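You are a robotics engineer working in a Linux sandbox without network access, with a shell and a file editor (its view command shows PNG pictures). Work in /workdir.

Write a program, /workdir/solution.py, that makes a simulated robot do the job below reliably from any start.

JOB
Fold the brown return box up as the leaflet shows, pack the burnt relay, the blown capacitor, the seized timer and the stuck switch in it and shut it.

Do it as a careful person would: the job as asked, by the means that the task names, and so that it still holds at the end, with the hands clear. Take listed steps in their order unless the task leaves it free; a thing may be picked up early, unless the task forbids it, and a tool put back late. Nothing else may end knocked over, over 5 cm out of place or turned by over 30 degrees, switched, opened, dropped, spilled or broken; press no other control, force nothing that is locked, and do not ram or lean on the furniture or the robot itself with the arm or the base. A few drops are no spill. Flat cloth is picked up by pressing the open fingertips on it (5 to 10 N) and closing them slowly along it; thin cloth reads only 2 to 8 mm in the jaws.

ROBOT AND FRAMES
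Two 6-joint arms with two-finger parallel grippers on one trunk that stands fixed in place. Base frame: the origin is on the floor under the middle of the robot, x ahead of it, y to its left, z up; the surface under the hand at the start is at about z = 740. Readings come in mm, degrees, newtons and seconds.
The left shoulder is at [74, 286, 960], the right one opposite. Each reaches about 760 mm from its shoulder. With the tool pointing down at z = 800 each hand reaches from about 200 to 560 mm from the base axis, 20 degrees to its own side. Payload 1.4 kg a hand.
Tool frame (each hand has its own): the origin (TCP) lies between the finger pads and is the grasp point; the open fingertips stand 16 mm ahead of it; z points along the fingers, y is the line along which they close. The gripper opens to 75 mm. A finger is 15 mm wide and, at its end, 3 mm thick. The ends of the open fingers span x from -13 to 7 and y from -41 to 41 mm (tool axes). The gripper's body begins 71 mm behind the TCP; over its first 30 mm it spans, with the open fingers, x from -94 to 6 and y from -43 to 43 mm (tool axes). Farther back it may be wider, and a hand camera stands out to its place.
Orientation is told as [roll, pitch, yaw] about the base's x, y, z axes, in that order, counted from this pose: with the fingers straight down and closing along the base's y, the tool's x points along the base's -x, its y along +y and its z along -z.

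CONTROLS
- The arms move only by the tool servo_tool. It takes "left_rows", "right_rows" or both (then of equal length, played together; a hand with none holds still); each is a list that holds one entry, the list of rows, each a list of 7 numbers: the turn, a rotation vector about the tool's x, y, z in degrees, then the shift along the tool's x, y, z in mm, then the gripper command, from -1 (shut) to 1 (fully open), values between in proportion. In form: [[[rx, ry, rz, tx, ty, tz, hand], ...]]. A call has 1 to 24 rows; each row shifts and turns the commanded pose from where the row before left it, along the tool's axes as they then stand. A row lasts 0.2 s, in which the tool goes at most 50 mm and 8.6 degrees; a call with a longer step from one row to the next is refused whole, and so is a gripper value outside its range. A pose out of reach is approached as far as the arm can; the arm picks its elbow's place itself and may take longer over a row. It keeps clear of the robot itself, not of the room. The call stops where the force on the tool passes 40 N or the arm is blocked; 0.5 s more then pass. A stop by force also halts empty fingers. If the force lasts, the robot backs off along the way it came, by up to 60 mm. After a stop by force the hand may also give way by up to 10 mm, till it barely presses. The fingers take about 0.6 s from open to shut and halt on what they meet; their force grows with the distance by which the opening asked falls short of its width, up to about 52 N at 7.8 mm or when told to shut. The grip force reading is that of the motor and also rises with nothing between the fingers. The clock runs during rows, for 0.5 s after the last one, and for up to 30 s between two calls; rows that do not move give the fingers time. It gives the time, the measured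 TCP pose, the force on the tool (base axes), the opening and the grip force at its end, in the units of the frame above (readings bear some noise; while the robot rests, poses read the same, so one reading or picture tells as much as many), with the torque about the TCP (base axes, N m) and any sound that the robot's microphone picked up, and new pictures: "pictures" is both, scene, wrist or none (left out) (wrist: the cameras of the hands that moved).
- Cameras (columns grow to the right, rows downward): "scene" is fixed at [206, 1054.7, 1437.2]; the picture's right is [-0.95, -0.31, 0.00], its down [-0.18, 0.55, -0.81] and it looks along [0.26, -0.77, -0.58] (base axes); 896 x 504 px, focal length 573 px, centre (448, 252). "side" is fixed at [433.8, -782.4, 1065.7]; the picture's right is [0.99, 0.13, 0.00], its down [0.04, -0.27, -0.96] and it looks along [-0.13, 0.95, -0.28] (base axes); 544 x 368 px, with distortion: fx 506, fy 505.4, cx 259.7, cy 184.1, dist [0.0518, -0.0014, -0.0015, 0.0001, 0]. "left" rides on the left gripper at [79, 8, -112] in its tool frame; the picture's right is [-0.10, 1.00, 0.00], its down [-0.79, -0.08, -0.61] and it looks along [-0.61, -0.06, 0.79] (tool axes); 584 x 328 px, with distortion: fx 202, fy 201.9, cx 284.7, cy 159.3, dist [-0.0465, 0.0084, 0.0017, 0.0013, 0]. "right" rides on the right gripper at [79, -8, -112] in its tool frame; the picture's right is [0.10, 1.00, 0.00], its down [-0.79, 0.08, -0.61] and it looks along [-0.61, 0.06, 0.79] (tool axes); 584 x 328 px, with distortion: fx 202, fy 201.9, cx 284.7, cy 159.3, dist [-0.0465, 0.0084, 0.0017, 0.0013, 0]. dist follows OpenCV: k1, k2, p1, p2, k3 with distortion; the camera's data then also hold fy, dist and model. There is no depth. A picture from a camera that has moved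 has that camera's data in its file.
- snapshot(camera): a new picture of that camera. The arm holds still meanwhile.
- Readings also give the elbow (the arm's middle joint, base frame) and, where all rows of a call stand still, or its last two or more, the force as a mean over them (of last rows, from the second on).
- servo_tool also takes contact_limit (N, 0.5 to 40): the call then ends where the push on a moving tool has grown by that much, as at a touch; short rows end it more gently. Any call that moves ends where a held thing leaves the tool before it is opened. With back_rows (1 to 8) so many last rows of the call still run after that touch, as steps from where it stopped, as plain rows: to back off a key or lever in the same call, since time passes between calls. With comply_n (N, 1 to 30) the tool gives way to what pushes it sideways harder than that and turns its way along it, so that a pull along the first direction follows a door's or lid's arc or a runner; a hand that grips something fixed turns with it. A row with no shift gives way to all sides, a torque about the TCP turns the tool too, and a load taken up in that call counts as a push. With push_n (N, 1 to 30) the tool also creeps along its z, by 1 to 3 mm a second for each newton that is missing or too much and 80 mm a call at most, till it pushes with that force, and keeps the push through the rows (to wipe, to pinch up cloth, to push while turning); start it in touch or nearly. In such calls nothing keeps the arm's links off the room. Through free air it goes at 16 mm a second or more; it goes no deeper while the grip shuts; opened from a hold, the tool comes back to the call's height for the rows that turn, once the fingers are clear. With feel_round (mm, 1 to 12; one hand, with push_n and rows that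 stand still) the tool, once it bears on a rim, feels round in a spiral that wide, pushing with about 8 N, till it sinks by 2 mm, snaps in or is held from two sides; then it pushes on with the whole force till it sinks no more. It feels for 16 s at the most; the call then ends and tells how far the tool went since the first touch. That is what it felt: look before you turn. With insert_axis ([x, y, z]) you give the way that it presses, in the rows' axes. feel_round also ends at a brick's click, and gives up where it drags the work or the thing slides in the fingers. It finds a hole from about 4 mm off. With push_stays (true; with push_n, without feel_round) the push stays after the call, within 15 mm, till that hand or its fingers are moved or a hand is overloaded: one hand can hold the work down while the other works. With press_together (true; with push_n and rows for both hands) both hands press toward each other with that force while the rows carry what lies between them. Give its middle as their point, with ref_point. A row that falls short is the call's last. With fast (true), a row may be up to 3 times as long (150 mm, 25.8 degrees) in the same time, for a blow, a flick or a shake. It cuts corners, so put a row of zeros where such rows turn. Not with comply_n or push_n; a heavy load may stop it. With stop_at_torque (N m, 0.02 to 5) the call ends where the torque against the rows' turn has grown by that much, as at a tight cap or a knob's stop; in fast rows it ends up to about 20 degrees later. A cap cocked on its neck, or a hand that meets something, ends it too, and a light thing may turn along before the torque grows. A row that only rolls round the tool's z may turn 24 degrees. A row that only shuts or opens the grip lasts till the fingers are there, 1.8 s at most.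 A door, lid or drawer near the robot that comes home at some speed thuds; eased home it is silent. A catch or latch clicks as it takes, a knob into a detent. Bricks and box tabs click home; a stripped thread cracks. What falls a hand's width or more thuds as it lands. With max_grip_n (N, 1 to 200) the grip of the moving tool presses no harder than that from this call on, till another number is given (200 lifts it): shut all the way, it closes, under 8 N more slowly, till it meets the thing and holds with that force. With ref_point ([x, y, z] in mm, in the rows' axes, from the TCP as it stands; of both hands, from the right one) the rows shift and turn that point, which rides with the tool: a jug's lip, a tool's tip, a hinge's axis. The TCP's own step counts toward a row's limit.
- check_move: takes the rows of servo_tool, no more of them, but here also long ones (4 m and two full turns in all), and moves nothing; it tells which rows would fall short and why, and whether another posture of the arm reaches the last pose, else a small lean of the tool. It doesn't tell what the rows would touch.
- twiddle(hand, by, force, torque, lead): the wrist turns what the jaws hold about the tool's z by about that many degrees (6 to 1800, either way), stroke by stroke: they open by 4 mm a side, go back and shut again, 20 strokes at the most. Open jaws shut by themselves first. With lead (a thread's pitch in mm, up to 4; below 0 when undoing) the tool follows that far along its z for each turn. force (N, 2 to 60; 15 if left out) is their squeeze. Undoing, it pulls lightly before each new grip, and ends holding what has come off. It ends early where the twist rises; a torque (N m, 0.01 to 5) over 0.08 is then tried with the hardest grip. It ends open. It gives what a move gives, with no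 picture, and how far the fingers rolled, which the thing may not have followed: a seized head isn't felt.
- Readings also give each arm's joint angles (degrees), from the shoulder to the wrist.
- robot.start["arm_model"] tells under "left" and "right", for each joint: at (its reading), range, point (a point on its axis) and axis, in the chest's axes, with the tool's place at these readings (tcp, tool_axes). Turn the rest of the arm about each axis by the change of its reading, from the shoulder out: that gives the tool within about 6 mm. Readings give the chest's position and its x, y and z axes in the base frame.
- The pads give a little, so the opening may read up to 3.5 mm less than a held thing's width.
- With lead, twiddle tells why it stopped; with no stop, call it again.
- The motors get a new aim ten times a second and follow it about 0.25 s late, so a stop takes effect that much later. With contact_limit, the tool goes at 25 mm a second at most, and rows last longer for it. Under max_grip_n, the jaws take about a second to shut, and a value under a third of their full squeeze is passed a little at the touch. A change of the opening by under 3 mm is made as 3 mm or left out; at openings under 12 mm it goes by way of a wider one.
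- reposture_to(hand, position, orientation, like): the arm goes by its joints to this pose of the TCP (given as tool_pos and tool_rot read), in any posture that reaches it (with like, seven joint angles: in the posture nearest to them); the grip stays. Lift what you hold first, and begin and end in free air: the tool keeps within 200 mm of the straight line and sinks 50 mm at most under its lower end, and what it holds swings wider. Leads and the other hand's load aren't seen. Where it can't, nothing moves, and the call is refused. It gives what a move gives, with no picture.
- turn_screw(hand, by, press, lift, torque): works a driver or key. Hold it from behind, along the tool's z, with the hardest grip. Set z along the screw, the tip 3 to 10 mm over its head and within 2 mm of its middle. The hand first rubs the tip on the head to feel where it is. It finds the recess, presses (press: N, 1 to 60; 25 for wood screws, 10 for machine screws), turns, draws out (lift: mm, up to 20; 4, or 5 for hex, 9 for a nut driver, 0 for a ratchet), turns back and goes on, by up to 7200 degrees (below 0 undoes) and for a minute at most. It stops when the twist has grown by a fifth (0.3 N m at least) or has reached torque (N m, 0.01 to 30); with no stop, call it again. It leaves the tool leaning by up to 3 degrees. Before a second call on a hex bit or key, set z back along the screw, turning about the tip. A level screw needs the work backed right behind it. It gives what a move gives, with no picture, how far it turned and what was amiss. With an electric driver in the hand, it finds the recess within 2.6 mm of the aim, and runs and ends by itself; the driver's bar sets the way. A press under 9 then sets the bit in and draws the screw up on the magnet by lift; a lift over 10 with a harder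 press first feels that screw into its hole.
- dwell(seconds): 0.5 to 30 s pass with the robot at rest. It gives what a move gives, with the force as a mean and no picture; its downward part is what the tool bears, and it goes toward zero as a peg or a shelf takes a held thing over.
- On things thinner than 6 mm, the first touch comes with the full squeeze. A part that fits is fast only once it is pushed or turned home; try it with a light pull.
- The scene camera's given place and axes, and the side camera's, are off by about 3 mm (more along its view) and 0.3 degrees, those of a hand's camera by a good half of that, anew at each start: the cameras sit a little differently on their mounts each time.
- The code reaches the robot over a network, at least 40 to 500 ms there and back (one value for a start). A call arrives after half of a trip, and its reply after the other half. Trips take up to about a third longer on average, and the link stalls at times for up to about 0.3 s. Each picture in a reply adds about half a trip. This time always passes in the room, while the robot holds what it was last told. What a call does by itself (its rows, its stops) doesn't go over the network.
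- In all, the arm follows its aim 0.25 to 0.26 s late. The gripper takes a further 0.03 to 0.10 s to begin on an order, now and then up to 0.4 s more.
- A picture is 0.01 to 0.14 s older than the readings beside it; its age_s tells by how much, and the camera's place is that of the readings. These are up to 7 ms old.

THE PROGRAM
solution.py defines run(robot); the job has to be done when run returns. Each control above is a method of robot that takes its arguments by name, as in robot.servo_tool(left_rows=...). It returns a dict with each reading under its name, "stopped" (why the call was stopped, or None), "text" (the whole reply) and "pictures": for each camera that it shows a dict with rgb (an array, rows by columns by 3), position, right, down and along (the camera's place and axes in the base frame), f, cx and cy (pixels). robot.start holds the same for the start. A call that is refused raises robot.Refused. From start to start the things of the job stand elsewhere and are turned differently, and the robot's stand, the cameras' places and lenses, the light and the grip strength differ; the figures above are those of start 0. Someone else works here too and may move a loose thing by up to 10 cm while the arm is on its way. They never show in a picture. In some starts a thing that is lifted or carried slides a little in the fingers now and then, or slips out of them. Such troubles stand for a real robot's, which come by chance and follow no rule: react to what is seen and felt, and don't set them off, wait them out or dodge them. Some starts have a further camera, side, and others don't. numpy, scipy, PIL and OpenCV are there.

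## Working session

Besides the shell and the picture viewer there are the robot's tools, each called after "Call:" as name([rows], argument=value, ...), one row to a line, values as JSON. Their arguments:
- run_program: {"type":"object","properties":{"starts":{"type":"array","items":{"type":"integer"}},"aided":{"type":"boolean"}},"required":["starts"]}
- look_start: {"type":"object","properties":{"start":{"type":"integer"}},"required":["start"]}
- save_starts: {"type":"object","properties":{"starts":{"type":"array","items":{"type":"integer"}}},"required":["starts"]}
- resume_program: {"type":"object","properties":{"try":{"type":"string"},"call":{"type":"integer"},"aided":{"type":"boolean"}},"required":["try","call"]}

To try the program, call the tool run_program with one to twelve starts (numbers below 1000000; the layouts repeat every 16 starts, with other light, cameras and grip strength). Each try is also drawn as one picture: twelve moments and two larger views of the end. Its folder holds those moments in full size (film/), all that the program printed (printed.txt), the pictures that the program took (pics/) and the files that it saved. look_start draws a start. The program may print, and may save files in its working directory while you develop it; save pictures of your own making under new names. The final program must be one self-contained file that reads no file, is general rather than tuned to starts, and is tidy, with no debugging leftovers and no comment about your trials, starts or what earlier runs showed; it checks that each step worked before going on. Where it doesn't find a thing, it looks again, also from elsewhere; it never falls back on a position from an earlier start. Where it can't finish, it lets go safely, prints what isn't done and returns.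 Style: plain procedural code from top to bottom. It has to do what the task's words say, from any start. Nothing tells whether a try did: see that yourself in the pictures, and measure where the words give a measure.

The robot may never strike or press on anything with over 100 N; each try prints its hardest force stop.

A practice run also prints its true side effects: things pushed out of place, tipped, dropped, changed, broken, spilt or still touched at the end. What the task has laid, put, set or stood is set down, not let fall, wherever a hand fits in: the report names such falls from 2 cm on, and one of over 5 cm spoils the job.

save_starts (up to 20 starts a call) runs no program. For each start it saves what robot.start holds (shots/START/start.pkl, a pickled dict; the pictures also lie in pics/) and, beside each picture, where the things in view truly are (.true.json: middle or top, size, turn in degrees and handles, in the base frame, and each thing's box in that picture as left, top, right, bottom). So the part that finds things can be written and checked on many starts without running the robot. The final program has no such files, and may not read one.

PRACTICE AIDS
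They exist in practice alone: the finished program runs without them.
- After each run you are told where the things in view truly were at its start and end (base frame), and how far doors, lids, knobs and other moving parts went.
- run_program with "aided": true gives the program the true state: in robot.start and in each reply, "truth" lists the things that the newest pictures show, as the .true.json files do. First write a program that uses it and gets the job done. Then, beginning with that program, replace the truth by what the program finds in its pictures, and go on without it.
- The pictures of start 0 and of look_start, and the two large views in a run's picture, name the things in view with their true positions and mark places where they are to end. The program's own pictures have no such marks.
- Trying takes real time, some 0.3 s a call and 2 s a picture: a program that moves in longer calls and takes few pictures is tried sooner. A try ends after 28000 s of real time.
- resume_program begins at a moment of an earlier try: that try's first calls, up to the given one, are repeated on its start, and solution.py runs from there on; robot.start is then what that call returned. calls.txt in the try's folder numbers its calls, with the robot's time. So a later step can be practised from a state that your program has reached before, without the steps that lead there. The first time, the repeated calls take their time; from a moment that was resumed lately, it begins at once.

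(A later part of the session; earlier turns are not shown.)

```bash
cd /workdir; cat p/b_see.py; cat p/d_parts.py
```

```text
# ---------------------------------------------------------------- the blank

def block(u0, u1, v0, v1):
    return [(u0, v0), (u1, v0), (u1, v1), (u0, v1)]


def list_panels():
    """Name, parent, a point of the crease, the way out from it and the outline, all as it lies flat."""
    panels = [('floor', None, (0, 0), (0, 1), block(-91.5, 91.5, -81.5, 81.5)),
              ('front wall', 'floor', (0, -81.7), (0, -1), block(-92.5, 92.5, -130.8, -81.7)),
              ('wall top', 'front wall', (0, -130.8), (0, -1), block(-88, 88, -137.4, -130.8)),
              ('inner wall', 'wall top', (0, -137.4), (0, -1), block(-86.5, 86.5, -183.5, -137.4)),
              ('back wall', 'floor', (0, 81.5), (0, 1), block(-90, 90, 81.5, 130.4)),
              ('lid', 'back wall', (0, 130.4), (0, 1), block(-86.7, 86.7, 130.4, 283.7)),
              ('flap', 'lid', (0, 283.7), (0, 1), [(-82, 283.7), (82, 283.7), (70, 324), (-70, 324)])]
    for side, s in SIGN.items():
        for name, parent, (u, v), (du, dv), outline in (
                ('side', 'floor', (91.5, 0), (1, 0), block(91.5, 140.5, -78.3, 78.3)),
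                ('front ear', side + ' side', (0, -78.3), (0, -1), [(95.5, -137), (129, -137), (138.5, -119),
                                                                    (138.5, -78.3), (95.5, -78.3)]),
                ('back ear', side + ' side', (0, 78.3), (0, 1), [(94.5, 78.3), (139, 78.3), (139, 115),
                                                                 (128, 134), (94.5, 134)]),
                ('wing', 'lid', (86.7, 0), (1, 0), [(86.7, 136), (104, 145), (118, 161), (128.5, 182),
                                                    (128.5, 260), (86.7, 276)])):
            panels.append((side + ' ' + name, parent, (s * u, v), (s * du, dv),
                           [(s * a, b) for a, b in outline[::s]]))
    return panels


def list_edges():
    """Points along all outlines with their panel and direction, and each outline as half planes."""
    owner, points, along, fences = [], [], [], np.zeros((len(PANELS), 8, 3))
    for k, panel in enumerate(PANELS):
        corners = np.c_[panel[4], np.zeros(len(panel[4]))]
        for j, (a, b) in enumerate(zip(corners, np.roll(corners, -1, 0))):
            n = max(1, round(np.linalg.norm(b - a) / 7))
            out = np.cross(unit(b - a), UP)
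            fences[k, j] = out[0], out[1], -out @ a
            owner += [k] * n
            points += [a + (b - a) * (i + 0.5) / n for i in range(n)]
            along += [unit(b - a)] * n
    return np.array(owner), np.array(points), np.array(along), fences


def line_of(name):
    """A panel and all that it hangs on."""
    return [] if name is None else [name] + line_of(PANELS[NAMES.index(name)][1])


PANELS = list_panels()
NAMES = [panel[0] for panel in PANELS]
OWNER, EDGE, EDGE_WAY, FENCES = list_edges()
HANGS_ON = np.array([[other in line_of(name) for other in NAMES] for name in NAMES])
CREASE = np.array([(*panel[2], 0) for panel in PANELS], float)
AXIS = np.cross([(*panel[3], 0) for panel in PANELS], UP)
FOLDS = 6       # a fit's figures: x, y, z of the box, the camera's turn, the box's heading, the folds


def panel_frames(fit, pivot):
    """Turn and shift that take each panel from the flat blank to where a camera sees it."""
    turns = Rotation.from_rotvec(AXIS * np.radians(fit[FOLDS:])[:, None]).as_matrix()
    error = Rotation.from_rotvec(np.radians(fit[3:6])).as_matrix()
    R, t = [error @ turn(UP, fit[FOLDS] - 90)], [pivot + error @ (fit[:3] + 1.5 * UP - pivot)]
    for k in range(1, len(PANELS)):
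        j = NAMES.index(PANELS[k][1])
        R.append(R[j] @ turns[k])
        t.append(t[j] + R[j] @ (CREASE[k] - turns[k] @ CREASE[k]))
    return np.array(R), np.array(t)


def first_hits(R, t, eye, rays):
    """The nearest panel on each ray (-1 for none) and how far off it is."""
    start = np.einsum('kji,kj->ki', R, eye - t)
    local = np.einsum('kji,nj->kni', R, rays)
    far = -start[:, None, 2] / (local[..., 2] + 1e-9)
    points = start[:, None] + far[..., None] * local
    points[..., 2] = 1
    far[((points @ FENCES.transpose(0, 2, 1)).max(2) > 0.4) | (far < 0)] = 1e6
    return np.where(far.min(0) < 1e6, far.argmin(0), -1), far.min(0)


# ---------------------------------------------------------------- pictures

def project(view, points):
    """Column and row of points; far outside the picture for those that the camera cannot see."""
    d = np.asarray(points, float) - view.position
    z = d @ view.along
    x, y = d @ view.right / np.maximum(z, 1), d @ view.down / np.maximum(z, 1)
    r2 = np.minimum(x * x + y * y, 6)
    k1, k2, p1, p2, k3 = view.dist
    g = 1 + r2 * (k1 + r2 * (k2 + r2 * k3))
    x, y = x * g + 2 * p1 * x * y + p2 * (r2 + 2 * x * x), y * g + p1 * (r2 + 2 * y * y) + 2 * p2 * x * y
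    pixels = np.stack([view.f * x + view.cx - 0.5, view.fy * y + view.cy - 0.5], -1)
    return np.where((z > 1)[..., None], np.clip(pixels, -9000, 9000), -9000).astype(np.float32)


def sample(view, image, points):
    """The image's values at a grid of points; 0 outside it."""
    return cv2.remap(image, project(view, points), None, cv2.INTER_LINEAR)


def robot_hulls(hand, margin):
    """Convex clouds of points that cover a hand and its arm."""
    p, R = read_pose(hand)
    _, _, at, _ = arm_pose(hand, joints(hand))
    half = opening(hand) / 2
    hulls = [[(x, s * (half + y), z) for x, z, thick in ((7, 17, 3), (-7, 17, 3), (9, -72, 26), (-82, -72, 26))
              for y in (0, thick)] for s in (-1, 1)]
    hulls.append([(x, y, z) for x in (-96, 4) for y in (-52, 52) for z in (-65, -101)])
    hulls = [p + np.array(hull, float) @ R.T for hull in hulls]
    balls = unit([(x, y, z) for x in (-1, 0, 1) for y in (-1, 0, 1) for z in (-1, 0, 1) if x or y or z])
    hulls = [(hull[:, None] + margin * balls).reshape(-1, 3) for hull in hulls]
    if margin > 3:
        neck, eye = p + R @ [-44, 0, -115], p + R @ [85, 0, -122]
        for a, b, radius in ((neck, at[4], 42), (neck, eye, 16), (eye, eye, 26), (at[3], at[3], 55),
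                             (at[3], at[2], 45), (at[2], at[1], 50), (at[1], at[0], 60)):
            hulls.append(np.vstack([a + (radius + margin) * balls, b + (radius + margin) * balls]))
    return hulls


def table_grid(x0, x1, y0, y1, step, height=0):
    x, y = np.meshgrid(np.arange(x0, x1, step), np.arange(y0, y1, step), indexing='ij')
    return np.stack([x, y, np.full(x.shape, TABLE + height)], -1)


def make_view(camera, picture):
    """A picture with its camera's data, and maps of what is free of the robot and what is card."""
    view = SimpleNamespace(camera=camera, **{'fy': picture['f'], 'dist': np.zeros(5), **picture})
    view.pivot = tip(camera) if camera in HANDS else np.array(view.position, float)
    view.free = np.ones(view.rgb.shape[:2], np.float32)
    for hand in HANDS:
        for hull in robot_hulls(hand, 2 if hand == camera else 8):
            hull = hull[(hull - view.position) @ view.along > 25]
            if len(hull) > 2:
                cv2.fillConvexPoly(view.free, cv2.convexHull(project(view, hull).astype(np.int32)), 0)
    rgb = cv2.GaussianBlur(view.rgb.astype(np.float32), (0, 0), 0.7)
    grid = table_grid(300, 720, -450, 300, 6)
    seen = sample(view, rgb, grid)[sample(view, view.free, grid) > 0.99]
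    seen = seen if len(seen) > 200 else rgb.reshape(-1, 3)
    warmth = (seen[:, 0] - seen[:, 2]) / (seen[:, 0] + seen[:, 2] + 12)
    grey = seen[warmth < max(0.1, np.percentile(warmth, 10))]
    white = np.median(grey[grey.sum(1) >= np.median(grey.sum(1))], 0)
    view.colour = rgb / white
    red, blue = view.colour[..., 0], view.colour[..., 2]
    view.card = np.clip(((red - blue) / (red + blue + 0.08) - 0.03) / 0.12, 0, 1)
    view.light = np.log(view.colour.mean(2) + 0.08)
    return view


def take_view(camera):
    return make_view(camera, S.robot.snapshot(camera=camera)['pictures'][camera])


# ---------------------------------------------------------------- fitting the box to a picture

def visible_edges(view, fit):
    """The outline points that a view should show. Their normals are a pixel long and point off the card."""
    R, t = panel_frames(fit, view.pivot)
    points = np.einsum('nij,nj->ni', R[OWNER], EDGE) + t[OWNER]
    keep = np.flatnonzero(sample(view, view.free, points[None])[0] > 0.99)
    far = np.linalg.norm(points[keep] - view.position, axis=1)
    keep = keep[first_hits(R, t, view.position, unit(points[keep] - view.position))[1] > far - 6]
    points, owner = points[keep], OWNER[keep]
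    rays = unit(points - view.position)
    pixel = ((points - view.position) @ view.along / view.f)[:, None]
    along = np.einsum('nij,nj->ni', R[owner], EDGE_WAY[keep])
    normal = unit(np.cross(along, rays) + 1e-9)
    a, b = (first_hits(R, t, view.position, unit(points + s * normal * (2.5 * pixel + 2) - view.position))[0]
            for s in (-1, 1))
    faces = [R[k, :, 2] * np.sign((R[k, :, 2] * rays).sum(1))[:, None] for k in (a, b)]
    rim = (a < 0) != (b < 0)
    ridge = (a >= 0) & (b >= 0) & ((faces[0] * faces[1]).sum(1) < 0.75)
    normal[a < 0] *= -1
    points = points + normal * (1.5 * rim * np.abs((R[owner, :, 2] * normal).sum(1)))[:, None]
    use = rim | ridge
    return SimpleNamespace(points=points[use], normal=(normal * pixel)[use], along=(along * pixel)[use],
                           owner=owner[use], rim=rim[use], R=R, t=t)


def edge_strength(view, edges, reach):
    """How much each place along each normal, up to reach pixels either way, looks like its edge."""
    steps = np.arange(-reach - 2, reach + 3)[:, None]
    line = edges.points[:, None] + steps * edges.normal[:, None]
    maps = np.dstack([view.card, view.light, view.free])
    card, light, free = np.moveaxis(
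        sum(sample(view, maps, line + s * edges.along[:, None]) for s in (-1.5, 0, 1.5)) / 3, 2, 0)
    rim = (card[:, :-4] + card[:, 1:-3] - card[:, 3:-1] - card[:, 4:]) / 2
    ridge = np.tanh(3.5 * np.abs(light[:, 1:-3] - light[:, 3:-1])) * np.minimum(card[:, :-4], card[:, 4:])
    strength = np.where(edges.rim[:, None], np.maximum(rim, 0), 0.8 * ridge)
    return strength * (np.minimum(free[:, :-4], free[:, 4:]) > 0.99)


def edge_slopes(view, fit, edges):
    """By how many pixels each edge point moves along its normal for each of the fit's figures."""
    normal = edges.normal / (edges.normal ** 2).sum(1)[:, None]
    axes = np.einsum('kij,kj->ki', edges.R, np.vstack([UP, AXIS[1:]]))
    pivots = np.einsum('kij,kj->ki', edges.R, CREASE) + edges.t
    folds = (np.cross(edges.points[:, None] - pivots, normal[:, None]) * axes).sum(2) * HANGS_ON[edges.owner]
    return np.hstack([normal, np.radians(np.cross(edges.points - view.pivot, normal)), np.radians(folds)])


def refine(view, start, guess, doubt, narrowing=(1, 0.7, 0.45, 0.3, 0.2, 0.1, 0.05, 0.02)):
    """Moves a fit from start till the model's edges lie on the picture's, held back by guess and doubt."""
    fit = start
    for k in narrowing:
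        edges = visible_edges(view, fit)
        if len(edges.rim) < 8:
            break
        J = edge_slopes(view, fit, edges)
        width = np.clip(1.3 * k * np.linalg.norm(J * doubt, axis=1), 1.5, 16)
        reach = int(2 * width.max()) + 1
        steps = np.arange(-reach, reach + 1)
        strength = edge_strength(view, edges, reach)
        liked = strength * np.exp(-0.5 * (steps / width[:, None]) ** 2)
        near = strength ** 3 * (np.abs(steps - steps[liked.argmax(1)][:, None]) <= 2)
        offset = near @ steps / (near.sum(1) + 1e-9)
        trust = np.clip(2 * near.max(1) ** (1 / 3) - 0.4, 0, 1) * (liked.max(1) > 0.05)
        trust *= np.where(edges.rim, 1, 0.5) / (2 + width ** 2 / 4)
        change = np.zeros(len(fit))
        for scale in (1.5, 0.8, 0.5):
            weight = trust / (1 + ((offset - J @ change) / (scale * width + 0.4)) ** 2) ** 2
            A = J.T @ (weight[:, None] * J) + np.diag(doubt ** -2.0)
            change = np.linalg.solve(A, J.T @ (weight * offset) + (guess - fit) / doubt ** 2)
        fit = fit + change
    return fit


def support(view, fit):
    """How well a picture bears a fit out: in all, as a length of rim, and as a share of the rim that can show.

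    Beyond the bare table the ground may be as brown as the card."""
    edges = visible_edges(view, fit)
    if edges.rim.sum() < 8:
        return 0, 0, 0
    good = np.clip(edge_strength(view, edges, 1).max(1) / 0.5, 0, 1)
    rays = edges.points - view.position
    gaps = np.linalg.norm(np.cross(rays[:, None], unit(rays)), axis=2)
    weight = 1 / np.maximum(1 - gaps / 7, 0).sum(1)
    x, y, _ = (view.position + rays * (TABLE - view.position[2]) / np.minimum(rays[:, 2:], -1)).T
    off_table = (x < 305) | (x > 760) | (y < -380) | (x > 470) & (y > 280)
    merged = off_table & (sample(view, view.card, (edges.points + 3 * edges.normal)[None])[0] > 0.5)
    rim = weight * edges.rim * np.where(merged, good + 0.01, 1)
    return weight @ np.where(edges.rim, good - 0.4, 0.6 * (good - 0.15)), rim @ good, rim @ good / rim.sum()


# ---------------------------------------------------------------- moving the parts

GRASP = np.array([-4.0, 0.0, 6.0])      # the point of the tool that goes to a part's middle
THINNEST = 12       # the least that the jaws read with a part in them
PARKING = [np.array([x, y, TABLE]) for x in (621, 546) for y in (-335, -262)]
HANDOVER = [np.array([x, y, TABLE]) for x in (450, 380, 310, 510) for y in (-100, -170, -30)]
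FLAT_STATION = (400, -10, 0)        # x, y and heading for the sides and ears
MAIN_STATION = (388, -170, 90)      # for the front wall, the flap, packing and shutting
WING_STATIONS = {'right': (310, -30, 0), 'left': (318, -66, 18)}


def off_blank(place, pose):
    """How far a place is from the flat blank when that lies at x, y and heading."""
    x, y, a = np.moveaxis(np.asarray(pose, float), -1, 0)
    u = np.abs((place[0] - x) * sin(a) - (place[1] - y) * cos(a))
    v = (place[0] - x) * cos(a) + (place[1] - y) * sin(a)
    return np.min([np.hypot(np.maximum(u - half, 0), np.maximum(np.maximum(low - v, v - high), 0))
                   for half, low, high in ((141, -137, 134), (129, 134, 268), (88, -186, 324))], 0)


def box_pose():
    return np.array([*S.origin[:2], S.heading])


def survey():
    """Rough places of the parts, seen from the next pair of lookouts."""
    S.surveys += 1
    go_both(*(lookout(hand, (S.surveys - 1) % 3) for hand in HANDS), clear=200)
    views = [upright_view(take_view(hand)) for hand in HANDS] + [take_view('scene')]
    rest('left')
    return spot_parts(views, -365 if S.surveys < 3 else -480)


def make_room(hand):
    if hand == 'left' or tip('left')[1] < 300:
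        rest(OTHER[hand])


def inspect(place):
    """The parts round a place as a hand's camera shows them from close by, the nearest first."""
    hand = 'right' if np.linalg.norm(place - shoulder('right')) < 665 else 'left'
    out = (place - shoulder(hand)) * [1, 1, 0]
    spot = shoulder(hand) + unit(out) * np.clip(np.linalg.norm(out), 190, 560) + 95 * UP
< truncated lines 291-321 >
..."""Presses the fingertips on a part that lies where it cannot be gripped, and draws it over the table."""
    hand = min(HANDS, key=lambda hand: apart(part.place, [shoulder(hand)]))
    out, top = part.place - shoulder(hand), PART_TOP * UP
    axes = [upright(heading(out) + roll * SIGN[hand], lean, out)
            for lean in (0, -15, 15, -30, 30, -40, 40, 45, 50, 55, 60) for roll in (0, 90)]
    axes += [upright(0, lean, (-1, 0, 0)) for lean in (20, 30, 40)]
    axes = [R for R in axes if all(reaches(hand, part.place + z * UP, R) for z in (15, 55))]
    pulls = [r * way(a) for r in (50, 80, 110) for a in range(0, 360, 15)]
    pulls = [pull for pull in pulls if axes and reaches(hand, part.place + pull + top, axes[0]) and all(
        S.room_at(part.place + k * pull) and apart(part.place + k * pull, others) > 55 for k in (0.5, 1))]
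    if not pulls:
        raise Trouble('the %s is out of reach' % part.name)
    R, pull = axes[0], min(pulls, key=lambda pull: apart(part.place + pull, HANDOVER))
    rest(OTHER[hand])
    go(hand, part.place + top + 35 * UP, R, 75, clear=70)
    seen = parts_near(take_view(hand), part.place, 70)
    if seen and apart(part.place, [seen[0].place]) < 28:
        start = seen[0].place + top + lag(hand) * [1, 1, 0]
        move(hand, [to(None, gap=0), to(start + 12 * UP, rows=4), pressing(hand, start, R, -4 * UP)], step=10)
        move(hand, [pressing(hand, start + k * pull, R, 2 * unit(pull) - 4 * UP) for k in (0, 0.5, 1)], step=12)
        part.place = tip(hand) * [1, 1, 0] + TABLE * UP
        move(hand, [to(tip(hand), R), to(tip(hand) + 60 * UP)])


def take_part(part, goals, others):
    """Picks a part up. Gives the hand and where to put it, or None if it is no longer or not yet held."""
    relays = [(place, heading(place - shoulder(hand)), 45) for hand in HANDS[::-1] for place in HANDOVER
              if apart(place, others + [part.place]) > 75 and S.room_at(place)]
    choice = choose_grip(part, goals + relays, others)
    if not choice:
        return draw_into_reach(part, others)
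    hand, R, gap, goal, Q = choice
    make_room(hand)
    go(hand, part.place + 55 * UP, R, 75, GRASP, 70)
    seen = parts_near(take_view(hand), part.place, 70)
    twist = wrap(seen[0].yaw - part.yaw, 180 if part.name in PARTS else 90) if seen else 90
    if abs(twist) > 20 or apart(part.place, [seen[0].place]) > 28:
        return None
    R = turn(UP, twist) @ R
    part.place = seen[0].place
    ahead = lag(hand, GRASP) * [1, 1, 0]
    move(hand, [to(part.place + ahead + 50 * UP, R, gap), to(part.place + ahead + 26 * UP),
                to(part.place + ahead + 6 * UP, rows=4)], GRASP, step=15)
    S.level = tip(hand, GRASP)[2] - TABLE
    settle(hand, part.place + S.level * UP, GRASP)
    widest = gap - 20 if len(S.missed) < 2 and gap < 75 else 75
    if THINNEST < grip(hand, 20) < widest and S.level < 27:
        S.carrying, S.missed = (hand, part.place, R), []
        if carry(hand, part.place + (S.level + 40) * UP, R, 0):
            return hand, goal, Q
    S.missed.append(R)
    release(hand, 75, 45 * UP)
    return None


def carry(hand, place, R, clear):
    """Takes the held part to a place. If it slips out, notes where it is to be looked for and tells so."""
    for _ in range(3):
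        arrived = move(hand, route(hand, place, R, None, GRASP, clear), GRASP, step=25)
        if (opening(hand) if arrived else grip(hand, 20)) < THINNEST:
            S.carrying = None
            S.spots.append(tip(hand, GRASP) * [1, 1, 0] + TABLE * UP)
            return False
        if np.linalg.norm(tip(hand, GRASP) - place) < 25:
            return True
    raise Trouble('the %s hand was stopped on its way' % hand)


def put_down(hand, place, R, clear):
    """Sets the held part down and lets it go. Tells whether it was held till then."""
    if not carry(hand, place + (S.level + 25) * UP, R, S.level + clear):
        return False
    move(hand, [to(place + lag(hand, GRASP) * [1, 1, 0] + (S.level - 12) * UP)], GRASP, step=7)
    S.carrying = None
    release(hand, np.clip(opening(hand) + 16, 35, 75), 60 * UP)
    return True


def park_parts():
    """Moves the parts out of the way, as far as there is room for them."""
    S.room_at = lambda place: off_blank(place, box_pose()) > 40
    for _ in range(30):
        if len(S.parked) == len(PARTS):
            return
        S.spots = [spot for spot in S.spots if apart(spot, S.parked) > 45]
        if not S.spots:
            S.spots = survey()
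            continue
        S.spots.sort(key=lambda spot: (apart(spot, PARKING) > 70, off_blank(spot, FLAT_STATION), spot[0]))
        seen = [part for part in inspect(S.spots.pop(0)) if apart(part.place, S.parked) > 45]
        if not seen:
            continue
        part = seen[0]
        S.spots = [other.place for other in seen[1:]] + [
            spot for spot in S.spots if apart(spot, [other.place for other in seen]) > 45]
        others = S.spots + S.parked
        free = [place for place in PARKING if apart(place, others) > 58 and S.room_at(place)]
        if not free:
            S.spots.append(part.place)
            return
        taken = take_part(part, [(free[0], 0, 45)], others)
        if not taken:
            S.spots.append(part.place)
        elif put_down(*taken, 44):
            (S.parked if taken[1] is free[0] else S.spots).append(taken[1])
    raise Trouble('only %d of the parts were found' % len(S.parked))


# ---------------------------------------------------------------- pushing the flat blank into place

MIDDLE, SPREAD = 65, 185        # v of the blank's centre of friction, and the radius at which that friction acts
OUTLINE = np.array([(side * u, v) for side in (-1, 1) for u, v in (
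    (88, -186), (135, -132), (141, 0), (137, 128), (129, 190), (129, 260), (70, 324))], float)


def list_pushes():
    """Pushes on the blank's edge, which turn it, and drags on its face, which don't.

    For each: the point that it acts on, the way in from the edge, the motion (u, v, turn) and its length."""
    edges = [((side * u, v), (-side * du, dv)) for side in (-1, 1) for u, vs, du, dv in (
        (140, (-105, -55, 0, 40, 65, 100), 1, 0), (128, (200, 240), 1, 0), (112, [-137], 0, 1),
        (65, [-184], 0, 1), (0, [-184], 0, 1), (108, [268], 0.35, -0.94), (45, [324], 0, -1)) for v in vs]
    pushes = []
    for (point, inward), slant, length in product(edges, (-22, 0, 22), (20, 45, 80, 130)):
        lever, (du, dv, _) = np.subtract(point, (0, MIDDLE)), way(heading(inward) + slant)
        spin = (lever[0] * dv - lever[1] * du) / SPREAD ** 2
        scale = length / np.hypot(du - spin * lever[1], dv + spin * lever[0])
        pushes.append((*point, *inward, du * scale, dv * scale, np.degrees(spin * scale), length))
    home = np.array([S.U, S.V])[:, :2] @ (FLAT_STATION - box_pose())[:2]
    shifts = [home] + [length * way(a)[:2] for length in (40, 85, 140) for a in range(0, 360, 24)]
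    for point, shift in product(((0, 0), (0, 205), (-50, 0), (50, 0), (0, -55)), shifts):
        pushes.append((*point, 0, 0, *shift, 0, np.linalg.norm(shift)))
    return np.array(pushes)


def placed(poses, points):
    """x and y of points (u, v) of the box when it lies at poses (x, y, heading)."""
    a, u, v = poses[..., 2], points[..., 0], points[..., 1]
    return poses[..., :2] + np.stack([u * sin(a) + v * cos(a), v * sin(a) - u * cos(a)], -1)


def pushed(poses, pushes, share=1.0):
    """The poses of the blank after a share of each push."""
    du, dv, spin = np.moveaxis(share * pushes[..., 4:7], -1, 0)
    middle = placed(poses, np.array([0, MIDDLE]))
    a = poses[..., 2] + spin / 2
    middle = middle + np.sinc(spin / 360)[..., None] * np.stack([du * sin(a) + dv * cos(a),
                                                                  dv * sin(a) - du * cos(a)], -1)
    turned = np.concatenate([middle, (a + spin / 2)[..., None]], -1)
    return np.concatenate([placed(turned, np.array([0, -MIDDLE])), turned[..., 2:]], -1)


def stroke(pushes):
    """How much farther than the blank the fingertip goes: in a drag it slips."""
    return np.where(pushes[..., 2:4].any(-1, keepdims=True), 1, 1.35)


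def misplaced(poses, station):
    """How far poses are from a station; up to 1 will do."""
    off = poses - np.array(station)
    return np.sqrt((off[..., 0] / 20) ** 2 + (off[..., 1] / 25) ** 2 + (wrap(off[..., 2]) / 8) ** 2)


def pushing_hand(start, end):
    """For the ways of a fingertip: whether the left hand is the one to go them, and whether it can."""
    far = [np.maximum(*(np.linalg.norm(p - shoulder(hand)[:2], axis=-1) for p in (start, end))) for hand in HANDS]
    near = [np.minimum(*(np.linalg.norm(p - shoulder(hand)[:2], axis=-1) for p in (start, end))) for hand in HANDS]
    away = [np.maximum((unit(end - start) * unit(end - shoulder(hand)[:2])).sum(-1), 0) for hand in HANDS]
    cost = [np.where((n > 190) & (f < 570 - 110 * a ** 2), np.abs(f - 350), 999) for n, f, a in zip(near, far, away)]
    return cost[0] < cost[1], np.minimum(*cost) < 999


def plan_push(futile):
    """The first of a few pushes that take the blank to its station, clear of the leaflet, the parts and the edge."""
    pushes, poses, firsts, costs = list_pushes(), box_pose()[None], np.array([-1]), np.zeros(1)
    corners = placed(poses[0], OUTLINE)
    best = (np.inf, None)
    for _ in range(6):
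        i, k = np.indices((len(poses), len(pushes))).reshape(2, -1)
        ends = pushed(poses[i], pushes[k])
        start = placed(poses[i], pushes[k, :2] - 30 * pushes[k, 2:4])
        end = placed(pushed(poses[i], pushes[k], stroke(pushes[k])), pushes[k, :2])
        good = pushing_hand(start, end)[1] & on_free_ground(start + 35) & on_free_ground(end + 35)
        good &= np.minimum(start[:, 0], end[:, 0]) > max(S.near_edge, 255)
        for point in futile:
            good &= (firsts[i] >= 0) | (pushes[k, :2] != point).any(1)
        for place in S.parked + S.spots:
            good &= np.minimum(*(np.linalg.norm(p - place[:2], axis=1) for p in (start, end))) > 55
        i, k, ends = i[good], k[good], ends[good]
        cost = costs[i] + 1 + pushes[k, 7] / 250
        order = np.argsort(cost + 0.4 * misplaced(ends, FLAT_STATION))[:6000]
        i, k, ends, cost = i[order], k[order], ends[order], cost[order]
        good = np.ones(len(i), bool)
        for between in (pushed(poses[i], pushes[k], 0.5), ends):
            points = placed(between[:, None], OUTLINE)
            good &= on_free_ground(points).all(1) & (points[..., 0].max(1) < max(790, corners[:, 0].max()))
            good &= points[..., 0].min(1) > min(150, corners[:, 0].min() - 10)
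            for place in S.parked + S.spots:
                good &= off_blank(place, between) > min(42, off_blank(place, box_pose()) - 3)
        _, kept = np.unique(np.round(ends[good] / [20, 20, 8]), axis=0, return_index=True)
        kept = np.flatnonzero(good)[np.sort(kept)[:120]]
        if not len(kept):
            break
        poses, firsts, costs = ends[kept], np.where(firsts[i[kept]] < 0, k[kept], firsts[i[kept]]), cost[kept]
        totals = costs + 2 * np.maximum(misplaced(poses, FLAT_STATION) - 0.5, 0)
        best = min(best, (totals.min(), firsts[totals.argmin()]))
        if best[0] < costs.min() + 1:
            break
    if best[1] is None:
        raise Trouble('the blank cannot be pushed into place')
    return pushes[best[1]]


def push_points(push):
    """The way of the fingertip through a push or a drag."""
    points = [placed(box_pose(), push[:2] - 30 * push[2:4])]
    points += [placed(pushed(box_pose(), push, share * stroke(push)), push[:2] + 4 * push[2:4])
               for share in (0.05, 0.25, 0.5, 0.75, 1)]
    return [np.array([*point, TABLE]) for point in points]


def sliding_axes(hand, point, onward):
    """Tool axes for a fingertip that slides over the table. It must not lean into its way, or it would jam."""
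    out = unit(point - shoulder(hand))
    side = np.cross(UP, out)
    lean = np.interp(np.linalg.norm(point - shoulder(hand)), [400, 570], [0, 30]) * out
    for most in (18, 9, 0):
        tilt = lean - np.clip((lean @ onward + 4) * (side @ onward) / ((side @ onward) ** 2 + 0.05), -most, most) * side + 0.01 * out
        R = upright(heading(out), np.linalg.norm(tilt), tilt)
        if reaches(hand, point, R):
            break
    return swing_to_reach(hand, R[:, 1], [(point, R), (point + 60 * UP, R)]) @ R


def push_blank():
    """Takes the flat blank to its station, with a fingertip that slides on the table or presses on the card."""
    futile = []
    for _ in range(24):
        if misplaced(box_pose(), FLAT_STATION) < 1.15:
            return
        push = plan_push(futile)
        points = push_points(push)
        onward = unit(points[-1] - points[0])
        hand = 'left' if pushing_hand(points[0][:2], points[-1][:2])[0] else 'right'
        axes = [sliding_axes(hand, point, onward) for point in points]
        rest(OTHER[hand])
        go(hand, points[0] + 70 * UP, axes[0], 0, clear=70)
        look(hand)
        before, points, ahead = box_pose(), push_points(push), lag(hand) * [1, 1, 0]
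        move(hand, [to(points[0] + ahead + 18 * UP), to(points[0] + ahead - 9 * UP, rows=4)])
        depth = (tip(hand)[2] - TABLE) * UP
        path = [pressing(hand, point + depth, R, 2.5 * onward - 3 * UP) for point, R in zip(points, axes)]
        move(hand, path, step=14)
        short = np.clip((points[-1] - tip(hand)) @ onward, 0, 35)
        if short > 10:
            move(hand, [to(path[-1][0] + short * onward + 2 * UP)], step=14)
        move(hand, [to(tip(hand) - 4 * onward + 15 * UP, axes[-1]), to(tip(hand) - 10 * onward + 90 * UP)])
        S.fit[[0, 1, FOLDS]] = pushed(before, push)
        if not locate(take_view('scene'), 25, 130):
            find_again()
        go_by(hand)
        moved = np.linalg.norm(placed(box_pose(), push[:2]) - placed(before, push[:2]))
        futile = futile + [push[:2]] if moved < 0.3 * push[7] else []
    raise Trouble('the blank would not go into place')


def first_look():
    """Finds the blank, and roughly the parts, in the first pictures."""
    if not locate(S.first_views[0], 180, 230):
        find_again()
    corners = placed(box_pose(), OUTLINE)
    S.bounds = np.vstack([corners + 12, (474, 9999), (9999, 215)])
    far_left = table_grid(475, 800, 285, 560, 12)
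    S.board = far_left[~on_free_ground(far_left)]       # where the foot of the leaflet's board may be
    S.near_edge = corners[:, 0].min() + 15
    S.spots = spot_parts(S.first_views[:1] + [upright_view(view) for view in S.first_views[1:]], -365)


def clear_table():
    """Parks the parts and pushes the blank to where both hands reach it."""
    rest('left')
    park_parts()
    if not locate(take_view('scene')):
        find_again()
    push_blank()
    park_parts()
    if len(S.parked) < len(PARTS):
        raise Trouble('there is no room to put the parts aside')
```

```bash
cd /workdir; ./lg 073_start202 424 520 all | cut -c1-260
```

```text
424 r:  box(390,-172,741,91) |  BW=39 LBe=84 RBe=83 box(388,-161,738,89) 0.74
PARTS cap(395,-132,92) swi(417,-189,-179) tim(343,-186,6) rel(341,-129,-180) | TRUE rel(342,-142,753,-179,0) cap(396,-143,753,93,0) tim(344,-200,754,3,0) swi(416,-199,753,-178,0)
===== 17 shut the lid after call 424
425 go_both L(-2,353,62) e(-2,3,7) F(-1,0,1) o75 R(-1,-141,75) e(-1,-1,0) F(-1,1,0) o51
426 r:  box(390,-172,741,91) |  FL=64 box(393,-182,741,89) 0.95
427 l:  box(390,-172,741,91) |  FL=64 box(380,-168,741,89) 0.93
428 move_both L(1,269,48) e(-1,4,2) F(0,0,1) o75 R(11,-102,26) e(-3,-4,-3) F(2,-1,-1) FW=89 WT=91 IW=88 LFe=90 RFe=90 FL=50 LW=94 LS=92 RS=92 box(390,-172,741,91 t0)
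429 move_both L(-3,53,77) e(6,13,-13) F(-2,3,1) o75 R(10,-97,31) e(-1,-13,-5) F(0,-3,-1) WT=91 FW=90 IW=88 BW=90 LFe=90 LBe=91 LID=46 RFe=90 RBe=91 LW=94 box(390,-173,746,91 t3)
430 move_both L(-2,42,65) e(8,15,-10) F(0,4,1) o75 R(10,-97,31) e(-1,-13,-5) F(-2,-2,0) WT=91 FW=90 IW=88 BW=90 LID=66 LFe=90 FL=50 LBe=91 RFe=90 RBe=91 box(390,-175,741,91 t0)
431 move_both L(-2,43,63) e(8,-4,10) F(1,3,2) o75 R(12,-151,50) e(-1,-2,1) F(-4,3,1) BW=90 LID=66 LBe=91 WT=91 FW=89 FL=50 IW=88 RBe=91 LFe=90 RFe=90 box(390,-175,741,91 t0)
432 move_both L(-2,43,63) e(8,-4,10) F(1,1,2) o75 R(-31,-144,69) e(-1,-4,-1) F(0,0,1) o74 BW=90 LID=66 LBe=91 WT=91 FL=50 LFe=90 RBe=91 FW=89 IW=88 LW=94 box(390,-175,741,91 t0)
433 r: BW=90 LID=66 box(390,-175,741,91) |  BW=90 LID=67 LBe=84 RBe=83 box(390,-192,739,89) 0.98
434 tuck_flap R(1,-96,75) e(-1,-7,3) F(1,-1,0) o60
435 move_both L(-15,68,61) e(5,0,4) F(0,1,2) o75 R(0,-93,67) e(1,-7,5) F(0,0,1) o60 WT=91 BW=90 FL=54 FW=89 IW=88 LBe=91 LID=71 LFe=90 RFe=90 RBe=90 box(390,-174,741,92 t0)
436 move_both L(-15,68,61) e(5,5,-1) F(1,1,2) o75 R(-1,-87,61) e(2,-10,4) F(0,-4,0) o60 WT=91 BW=90 FW=89 FL=70 IW=88 LBe=91 LID=71 LFe=90 RFe=90 RBe=90 box(390,-174,741,92 t0)
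437 move_both L(-16,66,63) e(6,18,-15) F(0,4,0) o75 R(-3,-79,58) e(5,-13,1) F(1,-4,1) o60 WT=91 FW=89 IW=88 FL=85 BW=88 LID=72 LBe=91 LFe=90 RFe=90 RBe=90 box(390,-174,741,92 t0)
438 move_both L(-18,63,65) e(9,40,-40) F(-2,10,0) o75 R(-6,-73,58) e(8,-21,-2) F(1,-7,2) o60 WT=91 FW=90 IW=88 FL=95 BW=87 LID=73 LBe=91 LFe=90 RFe=90 RBe=90 box(388,-176,741,92 t0)
FIT FLAP False [('back wall', 92), ('lid', 68), ('flap', 38)] (-4,4,6) good 0.91 of 27
440 move_both L(-17,66,62) e(3,-5,7) F(1,-1,1) o75 R(1,-126,73) e(-1,-3,2) F(0,1,2) o60 BW=86 LID=73 WT=91 LBe=91 FL=53 FW=89 IW=88 RBe=90 RFe=90 LW=94 box(385,-179,741,91 t0)
##### Trouble when trying to shut the lid: the finger slid off the flap.
441 let_go L(-17,66,63) e(0,-1,1) F(-2,1,2) o75
442 release L(-47,110,100) e(-1,0,-9) F(0,-2,0) o75
443 go L(-148,595,189) e(-3,-3,9) F(0,0,0) o75
444 go L(-187,607,200) e(-5,-2,9) F(0,-1,0) o45
445 go R(-170,-232,192) e(2,-1,1) F(0,1,0) o48
446 s: FL=53 LID=42 box(383,-180,741,92) | LOCATE scene True LID=5 LBe=84 box(450,-345,740,102) 
447 go R(89,-4,80) e(-2,-4,2) F(1,0,0) o40
449 s:  box(383,-180,741,92) | LOCATE scene False BW=44 RBe=83 box(450,-345,740,102) 
449 s:  box(383,-180,741,92) | failed BW=44 RBe=83 box(450,-345,740,102) 
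##### Trouble when trying to shut the lid: the box was lost from sight.
450 go R(-249,-29,193) e(-4,-3,3) F(0,1,-1) o23
451 s:  box(383,-180,741,92) | LOCATE scene True LID=5 LBe=84 box(450,-346,740,102) 
452 go R(87,-5,83) e(-4,-5,5) F(-3,0,-1) o40
454 s:  box(383,-180,741,92) | LOCATE scene True BW=44 RBe=83 box(451,-338,740,102) 
454 s:  box(383,-180,741,92) |  BW=44 RBe=83 box(456,-365,740,102) 0.04
455 take_wall R(93,1,27) e(-2,-4,4) F(-3,1,0) o40
456 grip R(92,2,23) e(-3,-3,0) F(-1,0,0)
##### Trouble when trying to shut the lid: the right hand missed the side wall.
457 let_go R(91,0,22) e(-1,-2,0) F(5,-2,0)
458 release R(91,-1,93) e(0,-2,1) F(-1,0,-1) o25
459 go R(-248,-5,193) e(0,-1,3) F(0,-1,1)
##### Not done: shut the lid.
##### 0:0/0s 1:0/165s 2:64/39s 3:80/23s 4:91/30s 5:106/59s 6:135/45s 7:153/38s 8:168/39s 9:183/60s 10:207/114s 11:257/17s 12:266/60s 13:296/55s 14:322/52s 15:346/24s 16:356/144s 17:424/113s FAILED  re
```

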